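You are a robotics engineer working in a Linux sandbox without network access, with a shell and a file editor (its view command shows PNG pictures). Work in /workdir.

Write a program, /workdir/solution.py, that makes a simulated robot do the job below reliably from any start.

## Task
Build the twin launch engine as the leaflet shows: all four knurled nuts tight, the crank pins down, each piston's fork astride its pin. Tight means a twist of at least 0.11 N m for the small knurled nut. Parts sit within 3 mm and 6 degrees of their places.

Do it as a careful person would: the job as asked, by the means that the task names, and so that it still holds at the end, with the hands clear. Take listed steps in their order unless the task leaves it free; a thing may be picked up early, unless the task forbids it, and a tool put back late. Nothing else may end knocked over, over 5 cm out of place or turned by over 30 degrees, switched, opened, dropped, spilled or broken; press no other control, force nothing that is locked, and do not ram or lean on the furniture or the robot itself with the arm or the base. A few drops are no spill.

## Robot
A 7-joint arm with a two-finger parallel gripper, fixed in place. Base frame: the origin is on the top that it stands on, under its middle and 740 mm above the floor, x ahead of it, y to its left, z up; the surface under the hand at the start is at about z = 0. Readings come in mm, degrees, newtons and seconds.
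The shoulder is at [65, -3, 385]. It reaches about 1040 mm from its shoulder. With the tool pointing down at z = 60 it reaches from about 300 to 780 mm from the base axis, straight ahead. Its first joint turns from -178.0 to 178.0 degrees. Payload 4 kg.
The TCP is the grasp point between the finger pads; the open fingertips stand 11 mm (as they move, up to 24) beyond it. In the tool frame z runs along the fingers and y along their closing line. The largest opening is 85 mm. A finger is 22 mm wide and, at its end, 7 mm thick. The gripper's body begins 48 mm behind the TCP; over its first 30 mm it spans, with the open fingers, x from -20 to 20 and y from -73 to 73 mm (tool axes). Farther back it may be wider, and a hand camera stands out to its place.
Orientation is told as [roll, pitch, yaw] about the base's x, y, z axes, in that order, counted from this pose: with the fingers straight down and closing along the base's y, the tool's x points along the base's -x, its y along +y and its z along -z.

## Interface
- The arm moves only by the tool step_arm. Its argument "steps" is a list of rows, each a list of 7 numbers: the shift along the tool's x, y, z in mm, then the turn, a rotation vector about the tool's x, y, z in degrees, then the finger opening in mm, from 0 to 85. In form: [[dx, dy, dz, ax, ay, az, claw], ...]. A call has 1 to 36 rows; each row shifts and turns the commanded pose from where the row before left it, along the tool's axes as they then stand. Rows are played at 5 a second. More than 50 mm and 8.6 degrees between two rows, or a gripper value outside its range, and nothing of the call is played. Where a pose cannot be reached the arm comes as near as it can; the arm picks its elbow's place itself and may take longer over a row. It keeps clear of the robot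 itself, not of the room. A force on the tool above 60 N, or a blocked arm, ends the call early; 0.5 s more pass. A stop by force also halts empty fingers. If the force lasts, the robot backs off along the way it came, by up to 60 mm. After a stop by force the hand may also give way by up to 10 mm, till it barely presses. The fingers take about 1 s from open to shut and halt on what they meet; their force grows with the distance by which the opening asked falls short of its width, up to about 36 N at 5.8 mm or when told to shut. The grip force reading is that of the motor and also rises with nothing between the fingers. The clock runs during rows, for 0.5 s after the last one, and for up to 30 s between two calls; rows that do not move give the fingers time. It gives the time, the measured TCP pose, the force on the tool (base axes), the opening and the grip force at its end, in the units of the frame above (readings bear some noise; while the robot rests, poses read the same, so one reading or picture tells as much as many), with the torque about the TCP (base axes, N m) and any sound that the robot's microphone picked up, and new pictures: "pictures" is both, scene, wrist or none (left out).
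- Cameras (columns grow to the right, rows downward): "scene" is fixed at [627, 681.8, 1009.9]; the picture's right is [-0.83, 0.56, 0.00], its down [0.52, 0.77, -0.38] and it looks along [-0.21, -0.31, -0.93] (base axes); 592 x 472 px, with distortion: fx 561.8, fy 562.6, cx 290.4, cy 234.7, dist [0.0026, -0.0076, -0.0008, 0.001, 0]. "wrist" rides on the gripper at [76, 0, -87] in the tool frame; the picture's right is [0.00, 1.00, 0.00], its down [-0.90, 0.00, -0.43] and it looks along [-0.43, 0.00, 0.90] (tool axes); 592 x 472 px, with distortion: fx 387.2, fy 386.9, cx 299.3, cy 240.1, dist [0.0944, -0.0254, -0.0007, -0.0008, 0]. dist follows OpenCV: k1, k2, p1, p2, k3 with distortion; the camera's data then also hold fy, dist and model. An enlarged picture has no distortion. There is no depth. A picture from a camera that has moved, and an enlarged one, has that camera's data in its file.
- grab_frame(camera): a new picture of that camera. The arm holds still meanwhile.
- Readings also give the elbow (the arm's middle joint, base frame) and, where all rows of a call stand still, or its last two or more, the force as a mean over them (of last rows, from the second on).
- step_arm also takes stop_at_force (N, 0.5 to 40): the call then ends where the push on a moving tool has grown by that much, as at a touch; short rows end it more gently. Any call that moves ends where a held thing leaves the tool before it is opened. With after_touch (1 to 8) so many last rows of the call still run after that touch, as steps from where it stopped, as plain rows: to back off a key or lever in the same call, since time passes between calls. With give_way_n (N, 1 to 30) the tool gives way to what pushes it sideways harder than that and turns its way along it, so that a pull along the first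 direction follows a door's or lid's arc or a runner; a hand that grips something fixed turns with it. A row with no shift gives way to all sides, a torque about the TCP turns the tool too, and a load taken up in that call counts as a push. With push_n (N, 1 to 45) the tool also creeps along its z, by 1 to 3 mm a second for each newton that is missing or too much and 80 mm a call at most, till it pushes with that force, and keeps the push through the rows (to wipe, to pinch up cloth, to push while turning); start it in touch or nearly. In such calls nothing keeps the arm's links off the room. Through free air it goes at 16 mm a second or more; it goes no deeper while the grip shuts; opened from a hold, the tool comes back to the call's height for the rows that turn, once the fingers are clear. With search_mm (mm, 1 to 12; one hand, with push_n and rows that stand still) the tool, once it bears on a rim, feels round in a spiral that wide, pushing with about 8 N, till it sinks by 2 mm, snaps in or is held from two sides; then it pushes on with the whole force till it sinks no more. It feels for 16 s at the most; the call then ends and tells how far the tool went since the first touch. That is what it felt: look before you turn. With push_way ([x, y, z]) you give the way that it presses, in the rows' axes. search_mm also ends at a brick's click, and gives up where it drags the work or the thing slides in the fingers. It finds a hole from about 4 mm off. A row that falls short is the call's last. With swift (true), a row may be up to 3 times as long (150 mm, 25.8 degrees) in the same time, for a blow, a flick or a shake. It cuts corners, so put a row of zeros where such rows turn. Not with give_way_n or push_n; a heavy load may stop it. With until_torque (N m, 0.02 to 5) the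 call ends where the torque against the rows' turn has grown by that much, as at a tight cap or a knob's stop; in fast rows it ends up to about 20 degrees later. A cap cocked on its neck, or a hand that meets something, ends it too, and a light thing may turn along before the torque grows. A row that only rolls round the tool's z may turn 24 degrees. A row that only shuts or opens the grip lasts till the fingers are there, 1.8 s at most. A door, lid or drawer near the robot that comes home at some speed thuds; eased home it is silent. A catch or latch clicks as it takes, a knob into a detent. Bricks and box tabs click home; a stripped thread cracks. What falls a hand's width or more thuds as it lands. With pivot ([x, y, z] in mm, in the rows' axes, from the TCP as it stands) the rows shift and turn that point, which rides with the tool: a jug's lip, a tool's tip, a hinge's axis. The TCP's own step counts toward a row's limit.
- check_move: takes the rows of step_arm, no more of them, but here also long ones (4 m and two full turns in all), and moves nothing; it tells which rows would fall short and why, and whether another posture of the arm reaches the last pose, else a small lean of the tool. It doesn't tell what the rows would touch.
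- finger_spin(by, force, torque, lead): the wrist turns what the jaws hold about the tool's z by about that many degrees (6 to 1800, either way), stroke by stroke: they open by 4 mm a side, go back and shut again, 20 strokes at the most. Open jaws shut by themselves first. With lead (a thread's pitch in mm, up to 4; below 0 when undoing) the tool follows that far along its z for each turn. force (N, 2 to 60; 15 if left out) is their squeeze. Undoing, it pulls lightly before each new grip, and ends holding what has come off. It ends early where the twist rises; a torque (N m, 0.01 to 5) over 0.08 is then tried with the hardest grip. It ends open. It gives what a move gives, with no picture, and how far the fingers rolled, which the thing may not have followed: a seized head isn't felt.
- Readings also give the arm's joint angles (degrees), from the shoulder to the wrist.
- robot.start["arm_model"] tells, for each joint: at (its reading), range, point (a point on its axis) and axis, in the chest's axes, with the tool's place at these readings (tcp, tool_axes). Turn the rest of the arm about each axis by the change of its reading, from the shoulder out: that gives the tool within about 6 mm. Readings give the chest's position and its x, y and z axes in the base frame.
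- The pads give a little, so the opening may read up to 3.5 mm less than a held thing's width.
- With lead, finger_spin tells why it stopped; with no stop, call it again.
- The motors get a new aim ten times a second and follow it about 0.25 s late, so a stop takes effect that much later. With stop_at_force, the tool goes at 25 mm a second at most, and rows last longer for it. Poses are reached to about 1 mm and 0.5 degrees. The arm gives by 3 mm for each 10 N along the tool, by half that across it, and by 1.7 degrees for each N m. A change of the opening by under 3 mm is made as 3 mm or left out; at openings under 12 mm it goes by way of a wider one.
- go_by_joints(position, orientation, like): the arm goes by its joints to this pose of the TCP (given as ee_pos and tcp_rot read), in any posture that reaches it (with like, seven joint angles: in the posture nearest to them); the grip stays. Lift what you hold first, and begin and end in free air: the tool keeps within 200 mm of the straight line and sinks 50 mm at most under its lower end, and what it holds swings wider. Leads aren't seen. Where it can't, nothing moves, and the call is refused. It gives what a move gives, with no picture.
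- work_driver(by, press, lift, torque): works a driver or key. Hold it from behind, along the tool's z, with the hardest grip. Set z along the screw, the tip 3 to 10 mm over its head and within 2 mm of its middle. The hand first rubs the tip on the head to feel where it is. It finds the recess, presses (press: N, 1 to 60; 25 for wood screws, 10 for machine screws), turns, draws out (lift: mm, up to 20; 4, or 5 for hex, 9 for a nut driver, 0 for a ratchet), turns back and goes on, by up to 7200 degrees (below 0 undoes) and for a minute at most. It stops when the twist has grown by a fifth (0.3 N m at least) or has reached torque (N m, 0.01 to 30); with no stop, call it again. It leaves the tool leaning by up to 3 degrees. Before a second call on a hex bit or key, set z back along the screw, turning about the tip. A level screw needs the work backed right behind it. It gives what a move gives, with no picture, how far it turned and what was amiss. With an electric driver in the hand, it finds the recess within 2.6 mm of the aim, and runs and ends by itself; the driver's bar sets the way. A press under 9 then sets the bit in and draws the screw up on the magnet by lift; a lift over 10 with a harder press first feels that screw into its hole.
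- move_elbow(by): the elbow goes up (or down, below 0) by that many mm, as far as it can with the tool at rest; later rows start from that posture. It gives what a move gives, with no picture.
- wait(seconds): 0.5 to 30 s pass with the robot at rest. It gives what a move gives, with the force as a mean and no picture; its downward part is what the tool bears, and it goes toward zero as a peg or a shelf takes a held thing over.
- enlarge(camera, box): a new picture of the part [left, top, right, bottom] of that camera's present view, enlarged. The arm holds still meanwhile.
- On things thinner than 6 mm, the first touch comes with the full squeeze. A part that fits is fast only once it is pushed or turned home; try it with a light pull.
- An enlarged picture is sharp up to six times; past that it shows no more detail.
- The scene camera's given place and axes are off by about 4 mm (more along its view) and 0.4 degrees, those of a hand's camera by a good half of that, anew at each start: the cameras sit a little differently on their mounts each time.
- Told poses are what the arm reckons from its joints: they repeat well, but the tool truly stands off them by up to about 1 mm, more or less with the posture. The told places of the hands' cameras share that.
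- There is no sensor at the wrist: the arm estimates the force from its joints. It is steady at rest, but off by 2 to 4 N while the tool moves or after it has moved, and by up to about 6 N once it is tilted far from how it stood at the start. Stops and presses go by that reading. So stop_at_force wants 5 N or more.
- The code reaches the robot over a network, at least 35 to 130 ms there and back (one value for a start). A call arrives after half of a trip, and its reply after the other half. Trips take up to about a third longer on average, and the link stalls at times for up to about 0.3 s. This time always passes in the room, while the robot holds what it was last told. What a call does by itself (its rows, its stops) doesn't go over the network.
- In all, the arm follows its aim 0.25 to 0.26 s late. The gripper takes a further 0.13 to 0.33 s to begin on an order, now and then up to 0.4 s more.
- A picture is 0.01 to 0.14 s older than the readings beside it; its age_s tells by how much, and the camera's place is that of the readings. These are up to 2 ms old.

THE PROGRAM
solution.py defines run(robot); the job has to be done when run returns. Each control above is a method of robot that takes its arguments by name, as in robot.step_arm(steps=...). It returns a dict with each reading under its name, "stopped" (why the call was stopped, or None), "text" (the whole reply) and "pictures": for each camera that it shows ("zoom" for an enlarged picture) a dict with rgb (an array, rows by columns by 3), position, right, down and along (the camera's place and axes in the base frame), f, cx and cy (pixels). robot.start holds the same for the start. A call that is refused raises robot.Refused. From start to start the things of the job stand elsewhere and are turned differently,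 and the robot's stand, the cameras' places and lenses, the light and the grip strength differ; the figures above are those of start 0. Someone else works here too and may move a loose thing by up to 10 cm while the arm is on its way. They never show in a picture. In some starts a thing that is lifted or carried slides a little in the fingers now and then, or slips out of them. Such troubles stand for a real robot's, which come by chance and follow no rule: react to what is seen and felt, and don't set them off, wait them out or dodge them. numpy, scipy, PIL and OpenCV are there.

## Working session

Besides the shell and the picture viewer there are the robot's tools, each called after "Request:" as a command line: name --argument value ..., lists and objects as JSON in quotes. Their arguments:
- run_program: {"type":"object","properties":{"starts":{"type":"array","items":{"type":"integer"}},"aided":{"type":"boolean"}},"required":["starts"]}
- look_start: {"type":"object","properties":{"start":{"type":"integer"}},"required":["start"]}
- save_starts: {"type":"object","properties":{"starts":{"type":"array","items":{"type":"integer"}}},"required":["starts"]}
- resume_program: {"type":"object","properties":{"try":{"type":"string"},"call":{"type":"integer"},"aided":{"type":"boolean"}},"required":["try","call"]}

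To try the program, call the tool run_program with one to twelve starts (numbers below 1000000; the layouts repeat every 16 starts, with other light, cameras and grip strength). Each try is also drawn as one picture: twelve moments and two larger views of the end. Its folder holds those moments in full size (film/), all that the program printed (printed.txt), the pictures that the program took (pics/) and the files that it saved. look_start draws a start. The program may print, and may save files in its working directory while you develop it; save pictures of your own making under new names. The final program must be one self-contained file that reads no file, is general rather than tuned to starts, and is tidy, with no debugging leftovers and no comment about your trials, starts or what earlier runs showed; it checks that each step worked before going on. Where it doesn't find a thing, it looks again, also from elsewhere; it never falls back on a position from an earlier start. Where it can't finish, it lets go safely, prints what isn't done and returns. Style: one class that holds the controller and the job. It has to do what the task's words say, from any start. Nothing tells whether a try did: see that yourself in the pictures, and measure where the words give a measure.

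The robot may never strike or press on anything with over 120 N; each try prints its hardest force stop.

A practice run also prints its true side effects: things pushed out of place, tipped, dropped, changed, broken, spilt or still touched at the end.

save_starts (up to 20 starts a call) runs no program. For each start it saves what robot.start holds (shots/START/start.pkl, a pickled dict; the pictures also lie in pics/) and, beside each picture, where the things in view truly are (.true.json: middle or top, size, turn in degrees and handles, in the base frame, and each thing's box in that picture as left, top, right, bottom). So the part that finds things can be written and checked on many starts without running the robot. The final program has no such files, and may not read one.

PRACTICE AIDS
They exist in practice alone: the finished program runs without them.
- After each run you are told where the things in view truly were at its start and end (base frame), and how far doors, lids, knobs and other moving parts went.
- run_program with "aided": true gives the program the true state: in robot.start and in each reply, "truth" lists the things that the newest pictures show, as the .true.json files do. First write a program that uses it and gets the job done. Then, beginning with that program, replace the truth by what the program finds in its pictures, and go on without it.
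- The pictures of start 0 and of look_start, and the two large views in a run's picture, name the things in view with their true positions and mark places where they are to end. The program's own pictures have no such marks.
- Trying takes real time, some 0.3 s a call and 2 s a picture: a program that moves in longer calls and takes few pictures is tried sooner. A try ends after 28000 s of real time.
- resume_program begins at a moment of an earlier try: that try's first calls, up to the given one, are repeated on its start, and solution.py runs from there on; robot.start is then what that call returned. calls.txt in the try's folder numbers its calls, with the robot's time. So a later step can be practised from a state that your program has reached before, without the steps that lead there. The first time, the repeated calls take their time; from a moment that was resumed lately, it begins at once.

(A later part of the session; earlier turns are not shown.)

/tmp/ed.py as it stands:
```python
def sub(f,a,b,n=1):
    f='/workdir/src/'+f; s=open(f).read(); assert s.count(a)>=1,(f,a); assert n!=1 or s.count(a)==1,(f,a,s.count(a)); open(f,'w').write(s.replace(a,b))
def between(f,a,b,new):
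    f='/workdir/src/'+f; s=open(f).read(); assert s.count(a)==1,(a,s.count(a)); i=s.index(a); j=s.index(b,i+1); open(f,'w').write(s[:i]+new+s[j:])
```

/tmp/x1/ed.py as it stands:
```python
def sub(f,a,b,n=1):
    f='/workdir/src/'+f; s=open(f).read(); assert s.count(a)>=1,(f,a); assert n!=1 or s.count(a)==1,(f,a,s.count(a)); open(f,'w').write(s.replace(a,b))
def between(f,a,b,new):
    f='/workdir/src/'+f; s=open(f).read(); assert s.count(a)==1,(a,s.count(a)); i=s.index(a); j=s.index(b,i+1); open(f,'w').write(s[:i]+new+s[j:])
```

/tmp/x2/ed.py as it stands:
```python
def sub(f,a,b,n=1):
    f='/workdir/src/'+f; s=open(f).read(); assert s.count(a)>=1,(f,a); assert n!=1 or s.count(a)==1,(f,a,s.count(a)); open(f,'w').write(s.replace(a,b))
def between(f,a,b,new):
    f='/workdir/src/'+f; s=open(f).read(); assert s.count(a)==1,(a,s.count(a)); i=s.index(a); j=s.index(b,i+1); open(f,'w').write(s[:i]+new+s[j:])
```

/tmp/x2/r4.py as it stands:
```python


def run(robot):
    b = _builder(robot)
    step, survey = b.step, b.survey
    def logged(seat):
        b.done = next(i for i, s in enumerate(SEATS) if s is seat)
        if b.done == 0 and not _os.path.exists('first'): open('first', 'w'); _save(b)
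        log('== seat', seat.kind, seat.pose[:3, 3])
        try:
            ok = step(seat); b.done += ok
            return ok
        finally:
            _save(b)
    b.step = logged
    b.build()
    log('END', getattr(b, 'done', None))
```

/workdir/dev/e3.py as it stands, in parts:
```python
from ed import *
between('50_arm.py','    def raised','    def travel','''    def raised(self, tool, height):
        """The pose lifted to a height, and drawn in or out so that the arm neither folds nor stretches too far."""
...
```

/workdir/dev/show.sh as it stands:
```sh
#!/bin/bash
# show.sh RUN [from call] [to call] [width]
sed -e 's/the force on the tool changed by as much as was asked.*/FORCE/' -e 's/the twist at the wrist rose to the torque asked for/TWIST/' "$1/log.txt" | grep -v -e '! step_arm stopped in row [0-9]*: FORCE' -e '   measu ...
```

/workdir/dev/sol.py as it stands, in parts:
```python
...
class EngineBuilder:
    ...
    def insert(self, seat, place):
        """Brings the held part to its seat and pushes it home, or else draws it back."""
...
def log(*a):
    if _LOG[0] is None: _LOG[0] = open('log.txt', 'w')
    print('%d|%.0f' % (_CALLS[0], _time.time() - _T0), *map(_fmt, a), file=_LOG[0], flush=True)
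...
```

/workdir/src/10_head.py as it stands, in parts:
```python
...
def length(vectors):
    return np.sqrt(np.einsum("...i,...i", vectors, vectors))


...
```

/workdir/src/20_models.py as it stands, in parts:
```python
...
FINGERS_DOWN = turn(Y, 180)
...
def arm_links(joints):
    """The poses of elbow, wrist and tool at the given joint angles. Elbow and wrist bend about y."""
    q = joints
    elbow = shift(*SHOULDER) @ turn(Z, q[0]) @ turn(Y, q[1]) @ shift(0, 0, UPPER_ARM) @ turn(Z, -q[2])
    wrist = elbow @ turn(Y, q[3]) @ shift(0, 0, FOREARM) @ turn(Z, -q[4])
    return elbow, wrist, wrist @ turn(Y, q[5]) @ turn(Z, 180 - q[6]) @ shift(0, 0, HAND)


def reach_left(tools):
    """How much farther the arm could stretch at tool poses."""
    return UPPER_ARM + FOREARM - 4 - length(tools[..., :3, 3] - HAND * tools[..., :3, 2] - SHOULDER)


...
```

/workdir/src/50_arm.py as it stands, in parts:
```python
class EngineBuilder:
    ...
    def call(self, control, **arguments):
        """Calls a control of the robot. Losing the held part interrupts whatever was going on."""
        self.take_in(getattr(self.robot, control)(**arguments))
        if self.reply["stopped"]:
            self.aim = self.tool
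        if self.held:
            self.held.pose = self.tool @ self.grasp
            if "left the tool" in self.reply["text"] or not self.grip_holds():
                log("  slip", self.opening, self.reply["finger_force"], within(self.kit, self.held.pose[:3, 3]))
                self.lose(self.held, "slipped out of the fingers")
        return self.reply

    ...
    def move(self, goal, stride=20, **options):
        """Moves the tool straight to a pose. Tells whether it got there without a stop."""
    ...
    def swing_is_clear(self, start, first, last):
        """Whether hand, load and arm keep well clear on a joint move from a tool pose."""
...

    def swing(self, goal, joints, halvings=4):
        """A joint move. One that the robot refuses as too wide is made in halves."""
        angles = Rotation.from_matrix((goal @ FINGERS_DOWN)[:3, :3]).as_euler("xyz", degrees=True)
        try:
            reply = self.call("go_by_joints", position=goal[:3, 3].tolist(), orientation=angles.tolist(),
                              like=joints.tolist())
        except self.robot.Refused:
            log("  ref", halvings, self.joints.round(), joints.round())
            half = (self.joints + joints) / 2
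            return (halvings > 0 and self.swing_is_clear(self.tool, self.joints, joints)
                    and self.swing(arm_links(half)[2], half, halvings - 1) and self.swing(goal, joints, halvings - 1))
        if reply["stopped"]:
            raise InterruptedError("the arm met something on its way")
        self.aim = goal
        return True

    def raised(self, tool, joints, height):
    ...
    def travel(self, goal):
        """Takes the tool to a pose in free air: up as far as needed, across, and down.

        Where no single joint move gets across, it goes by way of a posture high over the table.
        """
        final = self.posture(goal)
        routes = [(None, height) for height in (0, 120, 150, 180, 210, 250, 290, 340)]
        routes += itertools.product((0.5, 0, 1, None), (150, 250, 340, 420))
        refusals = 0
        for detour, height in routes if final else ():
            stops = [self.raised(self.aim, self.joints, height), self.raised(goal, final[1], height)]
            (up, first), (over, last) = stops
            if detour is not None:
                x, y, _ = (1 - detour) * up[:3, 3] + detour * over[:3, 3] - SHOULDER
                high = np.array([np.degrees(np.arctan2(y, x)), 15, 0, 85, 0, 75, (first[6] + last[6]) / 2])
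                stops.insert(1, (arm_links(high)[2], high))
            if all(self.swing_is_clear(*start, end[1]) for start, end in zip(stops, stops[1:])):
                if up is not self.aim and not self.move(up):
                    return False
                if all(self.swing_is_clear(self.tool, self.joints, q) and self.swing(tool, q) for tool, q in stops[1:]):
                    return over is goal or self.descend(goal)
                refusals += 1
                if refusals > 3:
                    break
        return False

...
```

```bash
cd /workdir; ls runs | tail -30; ls runs/061_start135; grep -n "go_by_joints" runs/061_start135/calls.txt | head -5; sed -n 690,705p runs/061_start135/calls.txt | cut -c1-300; cat dev/devtools.py | head -120
```

```text
058_start120
058_start121
058_start122
058_start123
058_start124
059_start125
059_start126
059_start127
059_start133
060_start117
061_start128
061_start129
061_start130
061_start131
061_start132
061_start134
061_start135
061_start136
061_start137
061_start138
061_start139
061_start140
062_start135
063_start135
064_start135
065_start135
066_start135
067_start135
068_start135
069_start135
calls.txt
film
film.png
pics
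printed.txt
solution.py
3:3 18.3 s go_by_joints
6:6 22.2 s go_by_joints
9:9 26.8 s go_by_joints
12:12 31.6 s go_by_joints
15:15 36.6 s go_by_joints
690 1457.6 s wait
691 1457.7 s enlarge
692 1460.1 s step_arm
693 1461.9 s step_arm
694 1464.1 s step_arm
695 1465.1 s wait
696 1465.2 s enlarge
697 1468.6 s step_arm
698 1473.4 s go_by_joints
699 1474.9 s step_arm
700 1477.0 s go_by_joints
701 1478.5 s step_arm
702 1480.2 s go_by_joints
703 1484.9 s step_arm
704 1489.4 s go_by_joints
705 1496.6 s step_arm


import pickle as _pickle, time as _time, os as _os, base64 as _b64
_T0 = _time.time(); _CALLS = [0]; _B = [None]
def _fmt(x):
    if isinstance(x, (float, np.floating)): return '%.2f' % x
    if isinstance(x, np.ndarray): return '[' + ' '.join('%.1f' % v if abs(v) > 20 else '%.2f' % v for v in x.ravel()) + ']'
    if isinstance(x, (tuple, list)): return '(' + ' '.join(map(_fmt, x)) + ')'
    return str(x)
_LOG = [None]
def log(*a):
    if _LOG[0] is None: _LOG[0] = open('log.txt', 'w')
    print('%d|%.0f' % (_CALLS[0], _time.time() - _T0), *map(_fmt, a), file=_LOG[0], flush=True)
_USUAL = ('time', 'ee_pos', 'tcp_rot', 'ft_', 'opening', 'finger_force', 'joint', 'elbow', 'chest', 'mean force')
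class _Counted:
    def __init__(self, robot):
        self._r = robot; self.start = dict(robot.start); self.Refused = robot.Refused
        if _STATE:
            self.start = dict(robot.wait(seconds=0.5)); _CALLS[0] += 1
            self.start['pictures'] = {c: robot.grab_frame(camera=c)['pictures'][c] for c in ('wrist', 'scene')}; _CALLS[0] += 2
    def __getattr__(self, name):
        f = getattr(self._r, name)
        def g(**k):
            try: r = f(**k)
            except self.Refused as e:
                log('   ! refused', name, str(e)[:300]); raise
            _CALLS[0] += 1
            extra = [l for l in r.get('text', '').split('\n') if l and not l.startswith(_USUAL)]
            if extra and name not in ('enlarge', 'grab_frame'): log('   !', name, ' | '.join(extra))
            if name == 'step_arm' and _B[0] is not None and _B[0].kit is not None:
                room = _B[0].arm_room(np.array(r['joint angles']))
                if room < 3: log('   ARMROOM', room, np.array(r['joint angles']).round())
            return r
        return g
def _state(b):
    return dict(joints=b.joints, opening=b.opening, done=getattr(b, 'done', None), former=[(t.kind, t.pose) for t in b.former], last_seen=b.last_seen, kit=b.kit, mount=b.mount, wood=b.wood, aim=b.aim, claw=b.claw, grasp=b.grasp, width=getattr(b, 'width', None), calls=_CALLS[0],
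        things=[dict(kind=t.kind, pose=t.pose, seat=next((i for i, s in enumerate(SEATS) if s is t.seat), None), failures=t.failures, held=t is b.held,
                     solids=[vars(s) for s in t.shape.solids] if t.kind == 'cloth' else None) for t in b.things])
def _save(b, tag=''):
    _pickle.dump(_state(b), open('state_%04d%s.pkl' % (_CALLS[0], tag), 'wb'))
def _restore(b, s):
    for k in ('kit', 'mount', 'wood', 'aim', 'claw', 'grasp', 'width'): setattr(b, k, s[k])
    b.things = []; _CALLS[0] += s['calls']
    for d in s['things']:
        t = b.new_thing(d['kind'], d['pose'], make_shape([Record(**x) for x in d['solids']], 8.0) if d['solids'] else None)
        t.seat = None if d['seat'] is None else SEATS[d['seat']]; t.failures = d['failures']; b.things.append(t)
        if d['held']: b.held = t
    if not any(t.kind == 'sill' for t in b.things): b.things.append(b.new_thing('sill', b.kit))
    b.bed = b.things[1]; b.last_seen = s.get('last_seen'); b.former = [b.new_thing(*f) for f in s.get('former', [])]; b.done = s.get('done')
def _builder(robot):
    b = EngineBuilder(_Counted(robot))
    if _STATE: _restore(b, _pickle.loads(_b64.b64decode(_STATE)))
    _B[0] = b
    return b
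def _trace(e):
    import traceback
    return '' if isinstance(e, InterruptedError) else 'Traceback ' + traceback.format_exc()[-900:]
```

```bash
cd /workdir; rm -rf bak/src_061; cp -r src bak/src_061; sed -n 150,164p src/20_models.py; cd dev; python - <<'E'
from ed import sub
sub('50_arm.py', '''    def swing(self, goal, joints, halvings=4):
        """A joint move. One that the robot refuses as too wide is made in halves."""
        angles = Rotation.from_matrix((goal @ FINGERS_DOWN)[:3, :3]).as_euler("xyz", degrees=True)
        try:
            reply = self.call("go_by_joints", position=goal[:3, 3].tolist(), orientation=angles.tolist(),
                              like=joints.tolist())
        except self.robot.Refused:
            log("  ref", halvings, self.joints.round(), joints.round())
            half = (self.joints + joints) / 2
            return (halvings > 0 and self.swing_is_clear(self.tool, self.joints, joints)
                    and self.swing(arm_links(half)[2], half, halvings - 1) and self.swing(goal, joints, halvings - 1))
        if reply["stopped"]:
            raise InterruptedError("the arm met something on its way")
        self.aim = goal
        return True
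''', '''    def hop(self, goal, joints):
        """A single joint move. Tells whether the robot made it. A pose on whose way it meets something is barred."""
        angles = Rotation.from_matrix((goal @ FINGERS_DOWN)[:3, :3]).as_euler("xyz", degrees=True)
        try:
            reply = self.call("go_by_joints", position=goal[:3, 3].tolist(), orientation=angles.tolist(),
                              like=joints.tolist())
        except self.robot.Refused:
            log("  ref", self.joints.round(), joints.round())
            return False
        if reply["stopped"]:
            raise InterruptedError("the arm met something on its way")
        self.aim = goal
        return True

    def swing(self, goal, joints, halvings=5):
        """A joint move along the straight way of the joints: in halves where it is wide, or refused."""
        if not is_wide(self.joints, joints) and self.hop(goal, joints):
            return True
        half = (self.joints + joints) / 2
        return halvings > 0 and self.swing(arm_links(half)[2], half, halvings - 1) and self.swing(goal, joints, halvings - 1)
''')
E
grep -n "barred" ../src/*.py; grep -n "def reach" -A22 ../src/70_job.py
```

```text
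        axes = turn(Z, q[0]) @ turn(Y, q[1])
        fore = within(axes, reach - UPPER_ARM * upper)
        q += [-np.degrees(np.arctan2(fore[1], fore[0])), bend]
        rest = (axes @ turn(Z, -q[2]) @ turn(Y, bend)).T @ tool
        for side in BOTH:
            wrist = np.degrees([-np.arctan2(side * rest[1, 2], side * rest[0, 2]),
                                side * np.arccos(np.clip(rest[2, 2], -1, 1)),
                                np.arctan2(side * rest[2, 1], side * rest[2, 0])])
            if (np.abs([q[0], q[2], *wrist]) < (165, 120, 160, 112, 160)).all():
                awkward = (abs(swivel) / 40 + (wrist[0] / 110) ** 2 + max(0, 30 - abs(wrist[1])) / 12
                           + max(0, 35 - bend) / 20 + max(0, bend - 118) / 14
                           + max(0, abs(wrist[2]) - 120) / 60 + max(0, q[0] - 76) / 8)
                found.append((awkward, np.array([*q, *wrist])))
    return sorted(found, key=lambda entry: entry[0])

../src/50_arm.py:16:        self.barred = []                                    # tool poses that the arm found no way to
../src/50_arm.py:119:        if any(length(tool[:3, 3] - pose[:3, 3]) < 30 and (tool * pose)[:3, :3].sum() > 2.95 for pose in self.barred):
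../src/50_arm.py:148:        """A single joint move. Tells whether the robot made it. A pose on whose way it meets something is barred."""
../src/70_job.py:141:            self.barred.append(goal)
../src/70_job.py:479:            self.barred = []
../src/70_job.py:525:        thing.seat, thing.pose, self.barred = seat, self.bed.pose @ place, []
138:    def reach(self, goal):
139-        """Travels to a pose; one that it cannot get to is left out of the next plans."""
140-        if not self.travel(goal):
141-            self.barred.append(goal)
142-            raise InterruptedError("the arm found no free way")
143-
144-    def grip(self, thing, tool, width, opening):
145-        """Shuts the fingers on a part, at a tool pose that a last look corrects."""
146-        grip = inverse(thing.pose) @ tool
147-        back = shift(0, 0, -self.standoff(thing, tool))
148-        self.set_claw(opening)
149-        self.reach(tool @ back)
150-        view = self.snap_thing(thing, 6)
151-        seen = judge([view], thing.shape, thing.pose, self.others(thing), self.wood, leeway((3, 3, 0.01), 0.01), COARSE)
152-        log("  pre", seen.score, seen.colour, seen.pose[:3, 3] - thing.pose[:3, 3])
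153-        if seen.worth < 0.17 or length(seen.pose[:3, 3] - thing.pose[:3, 3]) > 3:
154-            self.lose(thing, "is no longer where it was")
155-        goal = seen.pose @ grip @ inverse(view.tool) @ self.tool
156-        if self.move(goal, 5, stop_at_force=12):
157-            self.set_claw(0)
158-            self.width = width
159-            log("  closed", self.opening, width, self.reply["finger_force"])
160-            if self.grip_holds():
```

```bash
cd /workdir; cp bak/src_061/50_arm.py src/50_arm.py; sed -n 1,20p src/10_head.py; cd dev; python - <<'E'
from ed import sub
sub('50_arm.py', '''    def swing(self, goal, joints, halvings=4):
        """A joint move. One that the robot refuses as too wide is made in halves."""
        angles = Rotation.from_matrix((goal @ FINGERS_DOWN)[:3, :3]).as_euler("xyz", degrees=True)
        try:
            reply = self.call("go_by_joints", position=goal[:3, 3].tolist(), orientation=angles.tolist(),
                              like=joints.tolist())
        except self.robot.Refused:
            log("  ref", halvings, self.joints.round(), joints.round())
            half = (self.joints + joints) / 2
            return (halvings > 0 and self.swing_is_clear(self.tool, self.joints, joints)
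                    and self.swing(arm_links(half)[2], half, halvings - 1) and self.swing(goal, joints, halvings - 1))
        if reply["stopped"]:
            raise InterruptedError("the arm met something on its way")
        self.aim = goal
        return True
''', '''    def swing(self, goal, joints, halvings=5):
        """A joint move. Where it is wide or refused it is made in halves, lest the robot pick a way of its own."""
        if not is_wide(self.joints, joints):
            angles = Rotation.from_matrix((goal @ FINGERS_DOWN)[:3, :3]).as_euler("xyz", degrees=True)
            with contextlib.suppress(self.robot.Refused):
                stopped = self.call("go_by_joints", position=goal[:3, 3].tolist(), orientation=angles.tolist(),
                                    like=joints.tolist())["stopped"]
                self.aim = self.tool if stopped else goal
                return not stopped
            log("  ref", halvings, self.joints.round(), joints.round())
        half = (self.joints + joints) / 2
        return (halvings > 0 and self.swing(arm_links(half)[2], half, halvings - 1)
                and (np.abs(self.joints - half).max() < 10 or self.swing_is_clear(self.tool, self.joints, joints))
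                and self.swing(goal, joints, halvings - 1))
''')
sub('50_arm.py', '''                refusals += 1
                if refusals > 3:
''', '''                if self.reply["stopped"]:
                    self.barred.append(goal)
                    raise InterruptedError("the arm met something on its way")
                refusals += 1
                if refusals > 3:
''')
sub('20_models.py', '''def reach_left(tools):''', '''def is_wide(first, last):
    """Whether a joint move turns the arm far, or takes the tool far from the straight line or under its lower end."""
    path = np.array([arm_links(joints)[2][:3, 3] for joints in np.linspace(first, last, 9)])
    bow, sink = length(path - np.linspace(path[0], path[-1], 9)).max(), path[[0, -1], 2].min() - path[:, 2].min()
    return np.abs(last - first)[:6].max() > 60 or bow > 80 or sink > 20


def reach_left(tools):''')
sub('10_head.py', 'import functools\n', 'import contextlib\nimport functools\n')
s = open('devtools.py').read()
if 'HOP' not in s:
    s = s.replace('''            try: r = f(**k)
''', '''            j0, t0 = (_B[0].joints, _B[0].reply['time']) if _B[0] is not None else (None, 0)
            try: r = f(**k)
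''').replace('''            _CALLS[0] += 1
            extra''', '''            _CALLS[0] += 1
            if name == 'go_by_joints' and j0 is not None:
                print(_CALLS[0], r['time'] - t0, *j0, *k['like'], *r['joint angles'], file=open('hops.txt', 'a'))  # HOP
            extra''')
    open('devtools.py', 'w').write(s)
E
cd ..; dev/build.sh dev/r4.py; python -c "import ast;ast.parse(open('solution.py').read())"; python dev/final.py /tmp/f.py; cat dev/sum.sh
```

```text
"""Builds the twin launch engine in the leaflet's order.

The kit and the gripper are modelled as rods and boxes. The same models serve to find and measure things, by
laying their edges on the pictures' edges, and to plan grips and paths that keep clear of everything else.
For each seat on the engine the robot measures a loose part, picks it up (setting it down once or twice if it
has to be turned over), lines it up by the hand camera, pushes it home by feel and checks how it sits. A part
that slips or has been moved is searched for, and the step is tried again.

Lengths are in mm, angles in degrees, poses are 4 x 4 matrices in the robot's base frame.
"""
import itertools
from functools import lru_cache
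from types import SimpleNamespace as Record

import cv2
import numpy as np
from scipy import ndimage
from scipy.linalg import block_diag
from scipy.spatial.transform import Rotation

NODOC __init__
2069 lines
#!/bin/bash
for d in /workdir/runs/$1_start*; do echo "## $(basename $d): $(grep -E 'TROUBLE|END|leant|ARMROOM|slip |misplaced|park|sound|Traceback' $d/log.txt | sed -e 's/|[0-9]* */ /' -e 's/! refused go_by_joints.*/REF/' -e 's/TROUBLE the //' | uniq -f1 | cut -c1-70 | head -${2:-14} | tr '\n' ';')"; doneTraceback (most recent call last):
  File "<stdin>", line 48, in <module>
  File "/workdir/dev/ed.py", line 2, in sub
    f='/workdir/src/'+f; s=open(f).read(); assert s.count(a)>=1,(f,a); assert n!=1 or s.count(a)==1,(f,a,s.count(a)); open(f,'w').write(s.replace(a,b))
                                                  ^^^^^^^^^^^^^
AssertionError: ('/workdir/src/10_head.py', 'import functools\n')
```

```bash
cd /workdir/dev; python - <<'E'
from ed import sub
sub('10_head.py', 'import itertools\n', 'import contextlib\nimport itertools\n')
s = open('devtools.py').read()
if 'HOP' not in s:
    s = s.replace('''            try: r = f(**k)
''', '''            j0, t0 = (_B[0].joints, _B[0].reply['time']) if _B[0] is not None else (None, 0)
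            try: r = f(**k)
''').replace('''            _CALLS[0] += 1
            extra''', '''            _CALLS[0] += 1
            if name == 'go_by_joints' and j0 is not None:
                with open('hops.txt', 'a') as h: print(_CALLS[0], r['time'] - t0, *j0, *k['like'], *r['joint angles'], file=h)  # HOP
            extra''')
    open('devtools.py', 'w').write(s)
E
cd ..; grep -c HOP dev/devtools.py; dev/build.sh dev/r4.py; python -c "import ast;ast.parse(open('solution.py').read())"; python dev/final.py /tmp/f.py; cd dev; python - <<'E'
import sys; sys.path.insert(0,'.')
import sol as S, numpy as np, time
a=np.array([-51.9,34.8,-39.6,116.8,-17.2,82.3,144.3]); b=np.array([-48.2,32.1,-20.2,116.3,49.9,5.4,55.4])
t=time.time(); print(S.is_wide(a,b), S.is_wide(a,(a+b)/2), S.is_wide((a+b)/2,b), time.time()-t)
E
```

```text
1
NODOC __init__
2070 lines
True False False 0.002844095230102539
```

Request:
run_program --starts '[151,156,141,149]'

```text
start 151: the program ran to its end; ended at 1920 s after 966 calls; force stops 0; side effects: none; picture: runs/070_start151/film.png
truly, at the start (base frame, mm): bright twin crank middle [554.0, 96.0, 30.0], turned 135.0 degrees; brass bearing keep middle [763.0, -196.0, 18.0], turned 38.0 degrees; brass bearing keep middle [716.0, -123.0, 18.0], turned 172.0 degrees; maroon disc wheel middle [381.0, 217.0, 48.0], turned 57.0 degrees; turned pillar middle [665.0, -81.0, 61.0], turned 135.0 degrees; turned pillar middle [630.0, -116.0, 61.0], turned 135.0 degrees; turned pillar middle [632.0, -48.0, 61.0], turned 135.0 degrees; turned pillar middle [597.0, -83.0, 61.0], turned 135.0 degrees; maroon cylinder platform middle [601.0, -229.0, 24.0], turned 135.0 degrees; lagged cylinder middle [236.0, 76.0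, 38.0], turned -148.0 degrees; fork-ended piston middle [283.0, 99.0, 87.0], turned 135.0 degrees; brass gland head middle [300.0, 152.0, 23.0], turned -21.0 degrees; lagged cylinder middle [303.0, 343.0, 38.0], turned -94.0 degrees; fork-ended piston middle [219.0, 163.0, 87.0], turned 135.0 degrees; small knurled nut middle [739.0, -65.0, 18.0], turned 159.0 degrees; small knurled nut middle [758.0, -21.0, 6.0], turned 180.0 degrees
truly, at the end (base frame, mm): bright twin crank middle [447.0, 6.0, 62.0], turned 135.0 degrees; brass bearing keep middle [412.0, 41.0, 72.0], turned 135.0 degrees; brass bearing keep middle [500.0, -46.0, 72.0], turned 135.0 degrees; maroon disc wheel middle [392.0, 61.0, 65.0], turned -45.0 degrees; turned pillar middle [411.0, 13.0, 85.0], turned 149.0 degrees; turned pillar middle [440.0, 42.0, 85.0], turned -173.0 degrees; turned pillar middle [472.0, -48.0, 85.0], turned 175.0 degrees; turned pillar middle [501.0, -19.0, 85.0], turned 173.0 degrees; maroon cylinder platform middle [456.0, -3.0, 129.0], turned 135.0 degrees; lagged cylinder middle [473.0, -20.0, 153.0], turned 145.0 degrees; fork-ended piston middle [473.0, -19.0, 123.0], turned 135.0 degrees; brass gland head middle [473.0, -19.0, 183.0], turned -70.0 degrees; lagged cylinder middle [439.0, 14.0, 153.0], turned -150.0 degrees; fork-ended piston middle [439.0, 14.0, 123.0], turned 136.0 degrees; brass gland head middle [439.0, 15.0, 183.0], turned 124.0 degrees; small knurled nut middle [515.0, -32.0, 84.0], turned 80.0 degrees
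Out of place at the last look: nothing

start 156: the program ran to its end; ended at 2179 s after 1105 calls; force stops 0; side effects: none; picture: runs/070_start156/film.png
truly, at the start (base frame, mm): bright twin crank middle [489.0, 177.0, 25.0], turned 153.0 degrees; brass bearing keep middle [767.0, -165.0, 18.0], turned 43.0 degrees; brass bearing keep middle [686.0, 3.0, 18.0], turned 71.0 degrees; maroon disc wheel middle [222.0, -15.0, 11.0], turned -110.0 degrees; turned pillar middle [665.0, -81.0, 61.0], turned 135.0 degrees; turned pillar middle [630.0, -117.0, 61.0], turned 135.0 degrees; turned pillar middle [632.0, -48.0, 61.0], turned 135.0 degrees; turned pillar middle [597.0, -83.0, 61.0], turned 135.0 degrees; maroon cylinder platform middle [601.0, -229.0, 24.0], turned 135.0 degrees; lagged cylinder middle [588.0, 86.0, 38.0], turned 63.0 degrees; fork-ended piston middle [283.0, 99.0, 87.0], turned 135.0 degrees; brass gland head middle [396.0, 144.0, 23.0], turned -44.0 degrees; lagged cylinder middle [347.0, 327.0, 38.0], turned 70.0 degrees; fork-ended piston middle [219.0, 163.0, 87.0], turned 135.0 degrees; brass gland head middle [294.0, 293.0, 23.0], turned -148.0 degrees; small knurled nut middle [745.0, -258.0, 6.0], turned 169.0 degrees
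truly, at the end (base frame, mm): bright twin crank middle [447.0, 6.0, 62.0], turned 135.0 degrees; brass bearing keep middle [412.0, 41.0, 72.0], turned 135.0 degrees; brass bearing keep middle [500.0, -47.0, 72.0], turned 135.0 degrees; maroon disc wheel middle [392.0, 61.0, 65.0], turned -45.0 degrees; turned pillar middle [411.0, 12.0, 85.0], turned 139.0 degrees; turned pillar middle [440.0, 42.0, 85.0], turned 128.0 degrees; turned pillar middle [472.0, -48.0, 85.0], turned -77.0 degrees; turned pillar middle [501.0, -19.0, 85.0], turned 165.0 degrees; maroon cylinder platform middle [456.0, -3.0, 129.0], turned 135.0 degrees; lagged cylinder middle [473.0, -20.0, 153.0], turned 67.0 degrees; fork-ended piston middle [473.0, -20.0, 123.0], turned 135.0 degrees; brass gland head middle [473.0, -20.0, 183.0], turned -114.0 degrees; lagged cylinder middle [439.0, 14.0, 153.0], turned 59.0 degrees; fork-ended piston middle [439.0, 14.0, 123.0], turned 136.0 degrees; brass gland head middle [439.0, 14.0, 183.0], turned 115.0 degrees; small knurled nut middle [427.0, 55.0, 84.0], turned -2.0 degrees
Setback: the keep is no longer where it was.
Setback: the pillar slipped out of the fingers.
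Out of place at the last look: nothing

start 141: the program ran to its end; ended at 2008 s after 993 calls; force stops 0; side effects: none; picture: runs/070_start141/film.png
truly, at the start (base frame, mm): bright twin crank middle [374.0, 510.0, 30.0], turned 180.0 degrees; brass bearing keep middle [725.0, 563.0, 16.0], turned 177.0 degrees; brass bearing keep middle [621.0, 399.0, 18.0], turned -156.0 degrees; maroon disc wheel middle [205.0, 441.0, 48.0], turned -160.0 degrees; turned pillar middle [578.0, 463.0, 61.0], turned 180.0 degrees; turned pillar middle [578.0, 413.0, 61.0], turned 180.0 degrees; turned pillar middle [531.0, 463.0, 61.0], turned 180.0 degrees; turned pillar middle [531.0, 413.0, 61.0], turned 180.0 degrees; maroon cylinder platform middle [637.0, 313.0, 24.0], turned 180.0 degrees; lagged cylinder middle [133.0, 356.0, 38.0], turned 4.0 degrees; fork-ended piston middle [180.0, 320.0, 87.0], turned -180.0 degrees; brass gland head middle [177.0, 265.0, 23.0], turned 139.0 degrees; lagged cylinder middle [15.0, 320.0, 38.0], turned 169.0 degrees; fork-ended piston middle [90.0, 320.0, 87.0], turned 180.0 degrees; brass gland head middle [73.0, 366.0, 23.0], turned 8.0 degrees; small knurled nut middle [616.0, 472.0, 18.0], turned 8.0 degrees
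truly, at the end (base frame, mm): bright twin crank middle [362.0, 370.0, 62.0], turned 180.0 degrees; brass bearing keep middle [313.0, 371.0, 72.0], turned 180.0 degrees; brass bearing keep middle [437.0, 370.0, 72.0], turned 0.0 degrees; maroon disc wheel middle [284.0, 370.0, 65.0], turned 180.0 degrees; turned pillar middle [332.0, 349.0, 85.0], turned -177.0 degrees; turned pillar middle [332.0, 391.0, 85.0], turned -164.0 degrees; turned pillar middle [418.0, 349.0, 85.0], turned 180.0 degrees; turned pillar middle [418.0, 391.0, 85.0], turned -147.0 degrees; maroon cylinder platform middle [375.0, 370.0, 129.0], turned 180.0 degrees; lagged cylinder middle [399.0, 370.0, 153.0], turned -30.0 degrees; fork-ended piston middle [398.0, 370.0, 123.0], turned 0.0 degrees; brass gland head middle [399.0, 370.0, 183.0], turned 166.0 degrees; lagged cylinder middle [351.0, 370.0, 153.0], turned 105.0 degrees; fork-ended piston middle [350.0, 370.0, 123.0], turned 0.0 degrees; brass gland head middle [351.0, 370.0, 183.0], turned -91.0 degrees; small knurled nut middle [437.0, 391.0, 84.0], turned -50.0 degrees
Out of place at the last look: nothing

start 149: the program ran to its end; ended at 2604 s after 1282 calls; force stops 0; side effects: none; picture: runs/070_start149/film.png
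truly, at the start (base frame, mm): bright twin crank middle [374.0, 560.0, 30.0], turned -180.0 degrees; brass bearing keep middle [736.0, 507.0, 18.0], turned 171.0 degrees; brass bearing keep middle [532.0, 409.0, 18.0], turned -172.0 degrees; maroon disc wheel middle [207.0, 496.0, 48.0], turned -10.0 degrees; turned pillar middle [578.0, 513.0, 61.0], turned 180.0 degrees; turned pillar middle [578.0, 463.0, 61.0], turned 180.0 degrees; turned pillar middle [531.0, 513.0, 61.0], turned -180.0 degrees; turned pillar middle [531.0, 463.0, 61.0], turned 180.0 degrees; maroon cylinder platform middle [637.0, 363.0, 24.0], turned -180.0 degrees; lagged cylinder middle [182.0, 257.0, 19.0], turned 0.0 degrees; fork-ended piston middle [180.0, 370.0, 87.0], turned -180.0 degrees; brass gland head middle [253.0, 323.0, 23.0], turned 3.0 degrees; lagged cylinder middle [33.0, 417.0, 38.0], turned -115.0 degrees; fork-ended piston middle [90.0, 370.0, 87.0], turned -180.0 degrees; brass gland head middle [52.0, 622.0, 13.0], turned 175.0 degrees; small knurled nut middle [688.0, 622.0, 6.0], turned 103.0 degrees
truly, at the end (base frame, mm): bright twin crank middle [362.0, 420.0, 62.0], turned 180.0 degrees; brass bearing keep middle [313.0, 420.0, 72.0], turned 0.0 degrees; brass bearing keep middle [437.0, 421.0, 72.0], turned 180.0 degrees; maroon disc wheel middle [284.0, 420.0, 65.0], turned 0.0 degrees; turned pillar middle [332.0, 399.0, 85.0], turned -44.0 degrees; turned pillar middle [332.0, 441.0, 85.0], turned 180.0 degrees; turned pillar middle [418.0, 399.0, 85.0], turned 150.0 degrees; turned pillar middle [418.0, 441.0, 85.0], turned -150.0 degrees; maroon cylinder platform middle [375.0, 420.0, 129.0], turned -180.0 degrees; lagged cylinder middle [399.0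, 421.0, 153.0], turned 144.0 degrees; fork-ended piston middle [399.0, 421.0, 123.0], turned -180.0 degrees; brass gland head middle [399.0, 421.0, 183.0], turned -117.0 degrees; lagged cylinder middle [351.0, 420.0, 153.0], turned 98.0 degrees; fork-ended piston middle [351.0, 420.0, 123.0], turned 0.0 degrees; brass gland head middle [351.0, 421.0, 183.0], turned 108.0 degrees; small knurled nut middle [313.0, 441.0, 84.0], turned 19.0 degrees
Setback: the nut did not go home.
Setback: the nut is no longer where it was.
Setback: the nut is no longer where it was.
Setback: the nut is no longer where it was.
Setback: the nut is no longer where it was.
Setback: the wheel slipped out of the fingers.
Setback: the pillar slipped out of the fingers.
Setback: the cylinder did not go home.
Out of place at the last look: nothing
```

```bash
cd /workdir; dev/sum.sh 070 20; grep -c " ref " runs/070*/log.txt; cat > dev/hops.py <<'E'
import sys, glob, numpy as np
sys.path.insert(0,'/workdir/dev'); import sol as S
rows=[]
for f in sorted(glob.glob('/workdir/runs/%s*/hops.txt'%sys.argv[1])):
    H=np.loadtxt(f)
    for h in H: rows.append((f.split('/')[-2],h))
H=np.array([h for _,h in rows]); a,b,c=H[:,2:9],H[:,9:16],H[:,16:23]
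tr=np.abs(c-a).max(1); dt=H[:,1]; mis=np.abs(c-b).max(1)
print(len(H),'hops; mismatch pct',np.percentile(mis,[50,90,99,100]).round(1))
for lo,hi in ((0,10),(10,20),(20,30),(30,40),(40,50),(50,60),(60,90),(90,200),(200,400)):
    m=(tr>=lo)&(tr<hi)
    if m.any(): print(lo,hi,m.sum(),np.percentile(dt[m],[0,10,50,90,99,100]).round(1))
for i in np.argsort(-mis)[:8]: print(rows[i][0],int(H[i,0]),round(dt[i],1),a[i].round(),b[i].round(),(c[i]-b[i]).round())
E
python dev/hops.py 070
```

```text
## 070_start141: 153 park [261.1 -131.8 49.1] 19.78;992 END 19;
## 070_start149: 292 nut did not go home ;362 park [255.2 -52.7 44.1] 7.37;388 nut is no longer where it was ;609 park [254.4 -52.5 45.0] 9.40;706 slip 46.00 1.20 [129.9 -0.23 113.3];706 wheel slipped out of the fingers ;887 slip 6.80 41.10 [-203.0 -91.8 82.7];887 pillar slipped out of the fingers ;996 park [245.2 -65.5 43.8] 89.75;1087 cylinder did not go home ;1281 END 19;
## 070_start151: 962 END 19;
## 070_start156: 132 keep is no longer where it was ;470 park [-159.0 63.9 43.4] 89.52;570 park [242.6 -48.9 53.2] 89.96;727 slip 0.00 20.60 [-204.0 -42.0 85.3];727 pillar slipped out of the fingers ;1104 END 19;
runs/070_start141/log.txt:1
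runs/070_start149/log.txt:1
runs/070_start151/log.txt:4
runs/070_start156/log.txt:1
595 hops; mismatch pct [ 1.2  2.8  9.5 24.2]
0 10 5 [0.7 0.7 0.8 1.  1.  1. ]
10 20 25 [1.3 1.6 1.8 2.  2.1 2.1]
20 30 65 [1.7 1.8 2.1 2.4 2.8 3. ]
30 40 107 [2.1 2.2 2.5 2.8 4.4 4.5]
40 50 64 [1.7 2.6 2.9 3.5 3.8 3.9]
50 60 56 [3.1 3.2 3.5 3.8 5.6 7.4]
60 90 83 [3.7 4.1 4.5 5.2 5.9 8.9]
90 200 174 [ 5.3  6.   8.3 10.1 10.7 10.8]
200 400 16 [11.5 12.  14.3 16.1 16.5 16.6]
070_start141 922 1.7 [ 21.  36. -56. 106. -87. -18.  53.] [ 26.  33. -44. 104. -71.   0.  42.] [  1.   1.   1.  -1.  24.   0. -24.]
070_start156 34 16.1 [  20.    1.  -11.  114.    0.   65. -150.] [ 60.   1.  -0. 114.   0.  65. 150.] [-14.   0. -14.  -0.   0.   0.  -0.]
070_start141 907 3.4 [ 68.  39.  -1. 119.   3.  36.  18.] [ 47.  44. -30. 128. -52.  -2.  36.] [  1.   0.   2.  -1.  14.   1. -14.]
070_start151 34 16.1 [  19.    1.  -11.  114.    0.   65. -150.] [ 60.   1.   0. 114.   0.  65. 150.] [-13.   0. -13.  -0.   0.  -0.   0.]
070_start151 31 2.5 [   1.   13.   -0.  100.    0.   67. -122.] [  30.    1.    0.  114.   -0.   65. -150.] [-11.   0. -11.  -0.   0.   0.  -0.]
070_start156 31 2.3 [   2.   13.   -0.  100.    0.   67. -122.] [  30.    1.    0.  114.   -0.   65. -150.] [-11.   0. -11.  -0.   0.  -0.  -0.]
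070_start151 887 1.9 [-19.  32. -55. 113. -89. -19.  97.] [-17.  27. -45. 113. -71.  -3.  77.] [ 1.  1.  2. -1.  9.  0. -9.]
070_start151 416 2.6 [-17.  60.   1.  58.  35.  26. -31.] [-25.  55.   0.  80.  65.  -4. -24.] [-1.  0. -1. -0.  8.  1. -7.]
```

```bash
cd /workdir; cat >> dev/hops.py <<'E'
ex=dt-(0.9+0.047*tr)
print('outliers')
for i in np.argsort(-ex)[:12]:
    P=np.array([S.arm_links(q)[2][:3,3] for q in np.linspace(a[i],b[i],21)])
    print(rows[i][0],int(H[i,0]),'excess',round(ex[i],1),'tr',round(tr[i]),a[i].round(),b[i].round(),'bow',round(S.length(P-np.linspace(P[0],P[-1],21)).max()),'sink',round(P[[0,-1],2].min()-P[:,2].min()),'z',P[[0,-1],2].round(),'d',round(S.length(P[0]-P[-1])))
E
python dev/hops.py 070 | sed -n '/outliers/,$p'; grep -h -B1 " ref " runs/070*/log.txt | cut -c1-330
```

```text
outliers
070_start151 22 excess 4.4 tr 111 [  8.  15.  -2. 111.   1.  54. 110.] [-27.  38.   0.  65.   0.  62.  -3.] bow 57 sink 0 z [300. 346.] d 418
070_start156 22 excess 4.0 tr 114 [  4.  16.  -2. 109.   1.  55. 112.] [-27.  38.  -0.  65.   0.  62.  -3.] bow 50 sink 0 z [302. 346.] d 396
070_start141 23 excess 3.9 tr 87 [55. 31. -2. 83.  1. 66. 62.] [ 26.  49.  -0.  43.   1.  72. -26.] bow 41 sink 0 z [311. 347.] d 385
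070_start149 23 excess 3.8 tr 57 [57. 36. -2. 75.  1. 69. 61.] [26. 53. -0. 37. -0. 76.  4.] bow 40 sink 0 z [301. 346.] d 387
070_start156 3 excess 2.6 tr 278 [ 41.  14.  -8.  91.   2.  74. 131.] [  25.   34.   36.  116.  -31.   40. -149.] bow 53 sink 0 z [400. 187.] d 389
070_start151 3 excess 1.8 tr 37 [  1.  19. -37.  88.  12.  76. 141.] [-25.  33. -37. 118.  31.  39. 147.] bow 37 sink 0 z [399. 184.] d 284
070_start149 3 excess 1.7 tr 33 [-16.  31. -46.  75.  22.  83. 151.] [ 19.  36. -23.  83.  11.  66. 139.] bow 13 sink 0 z [396. 279.] d 234
070_start141 3 excess 1.7 tr 38 [-27.  33. -53.  75.  26.  84. 156.] [ 13.  35. -26.  87.  13.  65. 142.] bow 18 sink 0 z [396. 278.] d 262
070_start149 1278 excess 1.4 tr 258 [  50.   30.    2.   82.   -1.   68. -108.] [ 60.  14.  -0. 115.  -3.  37. 152.] bow 9 sink 0 z [327. 298.] d 131
070_start149 895 excess 1.4 tr 224 [  40.   55.    1.   41.    1.   70. -100.] [ 55.  42.  -0.  75.  -2.  48. 126.] bow 16 sink 0 z [300. 254.] d 227
070_start141 57 excess 1.3 tr 146 [ 57.  54.   0.  63.  -0.  64. -27.] [ 60.  50.   0.  72.   0.  59. 120.] bow 1 sink 0 z [186. 184.] d 43
070_start149 35 excess 1.2 tr 266 [  77.   26.    0.   84.   -2.   84. -136.] [ 70.  29. -38.  87.  16.  86. 130.] bow 6 sink 5 z [353. 351.] d 103
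920|1201    ! refused go_by_joints it found no way there; nothing moved
920|1201   ref 3 [17.00 35.0 -65.0 111.0 -105.0 -32.0 64.0] [26.0 33.0 -44.0 104.0 -71.0 0.00 42.0]
--
999|1271    ! refused go_by_joints it found no way there; nothing moved
999|1271   ref 3 [52.0 32.0 -32.0 112.0 -57.0 5.00 -11.00] [46.0 36.0 -49.0 110.0 -92.0 -22.0 65.0]
--
713|919    ! refused go_by_joints it found no way there; nothing moved
713|919   ref 3 [-47.0 32.0 -19.00 116.0 48.0 5.00 58.0] [-46.0 30.0 -9.00 117.0 83.0 -34.0 11.00]
--
885|1120    ! refused go_by_joints it found no way there; nothing moved
885|1120   ref 3 [-22.0 32.0 -65.0 116.0 -106.0 -33.0 114.0] [-17.00 27.0 -45.0 113.0 -71.0 -3.00 77.0]
--
929|1186    ! refused go_by_joints it found no way there; nothing moved
929|1186   ref 3 [-3.00 30.0 -63.0 117.0 -107.0 -32.0 28.0] [-3.00 25.0 -43.0 115.0 -71.0 -4.00 18.00]
931|1188    ! refused go_by_joints it found no way there; nothing moved
931|1188   ref 3 [-2.00 26.0 -42.0 114.0 -73.0 -4.00 20.00] [0.00 22.0 -21.0 111.0 -37.0 25.0 9.00]
--
571|834    ! refused go_by_joints it found no way there; nothing moved
571|834   ref 5 [-7.00 20.00 -1.00 125.0 0.00 64.0 -1.00] [11.00 63.0 -46.0 80.0 15.00 108.0 147.0]
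```

```bash
cd /workdir; dev/show.sh runs/070_start149 270 620 | cut -c1-220 | head -120
```

```text
273   pre 0.46 0.99 [0.25 -0.06 -0.00]
275   closed 16.80 16.90 41.80
278   hand 16.80 0.53 1.00 (0 0 0) [-1.80 0.15 2.09] [0.02 -0.48 0.01]
284   hand 16.80 0.51 0.98 (0 0 0) [0.08 0.00 -0.07] [-0.06 0.09 -0.02]
285   guide 0.49 1092.73 [0.42 -0.62 -0.00]
288   hand 16.80 0.46 1.00 (0 0 0) [-0.08 -0.00 0.09] [-0.01 -0.08 -0.00]
289   guide 0.51 1052.56 [0.64 -0.68 0.00]
292 TROUBLE the nut did not go home 
292 == seat nut [-62.0 21.0 83.7]
297   hand 16.80 0.51 0.99 (0 0 0) [0.00 0.00 0.02] [-0.05 0.03 -0.01]
298   guide 0.50 1100.23 [0.61 -0.57 -0.00]
301   hand 16.80 0.48 1.00 (0 0 0) [0.00 0.00 -0.02] [0.01 -0.01 0.00]
302   guide 0.49 1031.34 [0.25 -0.78 0.00]
306   stop [-0.33 0.42 0.37] (0.10 0.50 1.20)
306   home nut -0.44 [-0.33 0.42 0.37] (0.10 0.50 1.20)
311   guide 0.51 1152.30 [0.58 -0.55 -0.00]
311   sits 0.50 1.00 [0.57 -0.23 -0.31] 0.69 0.37 0.50 0.50 101.56
317   nut 0.58 5.99 [0.13 -0.17 41.3] (-1.50 -0.40 -1.10)
321   nut 0.58 4.96 [-0.36 -0.22 23.1] (-0.40 0.10 -1.60)
325   nut 0.59 3.97 [0.01 -0.06 23.6] (0.70 0.40 -2.50)
329   nut 0.58 3.34 [0.13 -0.16 23.2] (0.20 -0.90 0.00)
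333   nut 0.60 2.88 [0.25 -0.58 23.1] (-1.10 -0.90 -1.30)
337   nut 0.63 1.94 [0.11 0.03 23.3] (0.50 0.30 -1.60)
339    ! finger_spin fingers rolled: 240.0 | strokes: 3 | stopped: TWIST
342   nut 0.51 1.37 [1.13 0.15 22.8] (0.40 -1.00 -1.60)
343 == seat nut [62.0 -21.0 83.7]
352 inspect nut 2 [-313.9 -201.4 6.04] 0.00 0.61 0.62 (0.69 0.91)
352 plan (1.80 False 16.90 28.90 46.15)
357   pre 0.60 0.24 [-0.34 0.25 0.00]
359   closed 16.80 16.90 42.20
362   hand 16.80 0.50 1.00 (0 0 0) [-0.50 -0.25 0.29] [-0.19 6.31 -0.15]
362   park [255.2 -52.7 44.1] 7.37
368   hand 16.80 0.53 1.00 (0 0 0) [-0.08 -0.03 0.06] [-0.07 -0.22 -0.06]
372 == seat nut [62.0 -21.0 83.7]
382 inspect nut 2 [257.4 -54.2 18.47] 0.00 0.55 0.78 (2.78 7.63)
382 plan (1.40 True 16.90 28.90 0.00)
388   pre 0.01 0.15 [-2.05 1.09 -0.00]
388 TROUBLE the nut is no longer where it was 
388 == seat nut [62.0 -21.0 83.7]
418 inspect nut 2 [204.9 -63.1 18.22] 0.00 0.50 0.97 (1.07 0.17)
418 plan (1.28 True 16.90 28.90 0.00)
424   pre 0.00 0.50 [0.00 0.00 0.00]
424 TROUBLE the nut is no longer where it was 
424 == seat nut [62.0 -21.0 83.7]
454 inspect nut 2 [204.8 -63.3 18.12] 0.00 0.49 0.97 (1.64 0.48)
454 plan (1.41 True 16.90 28.90 0.00)
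460   pre 0.00 0.50 [0.00 0.00 0.00]
460 TROUBLE the nut is no longer where it was 
460 == seat nut [62.0 -21.0 83.7]
490 inspect nut 2 [204.7 -63.3 18.37] 0.00 0.50 0.98 (1.22 0.88)
490 plan (1.60 True 16.90 28.90 0.00)
496   pre 0.00 0.50 [0.00 0.00 0.00]
496 TROUBLE the nut is no longer where it was 
496 == seat nut [62.0 -21.0 83.7]
526 inspect nut 2 [204.9 -63.1 18.17] 0.00 0.50 0.97 (1.39 0.53)
526 plan (1.62 True 16.90 28.90 0.00)
532   pre 0.53 0.94 [0.20 0.32 0.00]
534   closed 16.80 16.90 41.50
537   hand 16.80 0.59 0.84 (0 0 0) [-0.20 0.16 -0.09] [-0.02 0.23 0.00]
542   hand 16.80 0.49 0.93 (0 0 0) [0.03 0.01 -0.03] [0.02 0.22 -0.00]
543   guide 0.39 1463.69 [-0.05 -0.40 -0.00]
546   hand 16.80 0.50 0.89 (0 0 0) [-0.07 0.00 0.10] [-0.00 0.08 0.00]
547   guide 0.40 1368.18 [0.08 -0.43 -0.00]
551   stop [-0.27 0.05 0.29] (0.20 -0.40 0.20)
551   home nut -0.29 [-0.27 0.05 0.29] (0.20 -0.40 0.20)
556   guide 0.40 1480.68 [-0.05 -0.55 -0.00]
556   sits 0.48 0.95 [0.18 0.30 0.39] 0.52 0.62 0.48 0.47 100.38
562   nut 0.56 6.00 [0.23 -0.02 41.3] (-0.30 -1.00 -2.40)
566   nut 0.58 5.30 [-0.62 -0.07 23.3] (1.50 -1.40 -1.50)
570   nut 0.59 3.95 [-0.43 0.25 23.0] (0.60 -0.30 -1.10)
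574   nut 0.59 3.52 [-0.23 -0.15 22.8] (1.70 -1.20 -1.30)
578   nut 0.58 2.84 [-0.25 -0.61 23.3] (0.30 1.40 -0.40)
582   nut 0.58 1.91 [0.10 -0.60 23.0] (-1.00 1.10 -1.50)
584    ! finger_spin fingers rolled: 252.0 | strokes: 3 | stopped: TWIST
587   nut 0.60 1.01 [0.24 0.18 22.8] (0.50 0.80 -1.70)
588 == seat nut [62.0 21.0 83.7]
598 inspect nut 2 [-365.4 -198.7 6.15] 0.00 0.62 0.98 (2.60 10.38)
598 plan (2.70 False 16.90 28.90 47.09)
604   pre 0.62 0.34 [-0.27 0.43 0.00]
606   closed 16.80 16.90 41.50
609   hand 16.80 0.49 1.00 (0 0 0) [-0.35 -0.40 1.34] [-0.33 8.26 -0.25]
609   park [254.4 -52.5 45.0] 9.40
615   hand 16.80 0.50 1.00 (0 0 0) [-0.17 -0.02 0.05] [-0.12 -0.90 -0.09]
619 == seat nut [62.0 21.0 83.7]
```

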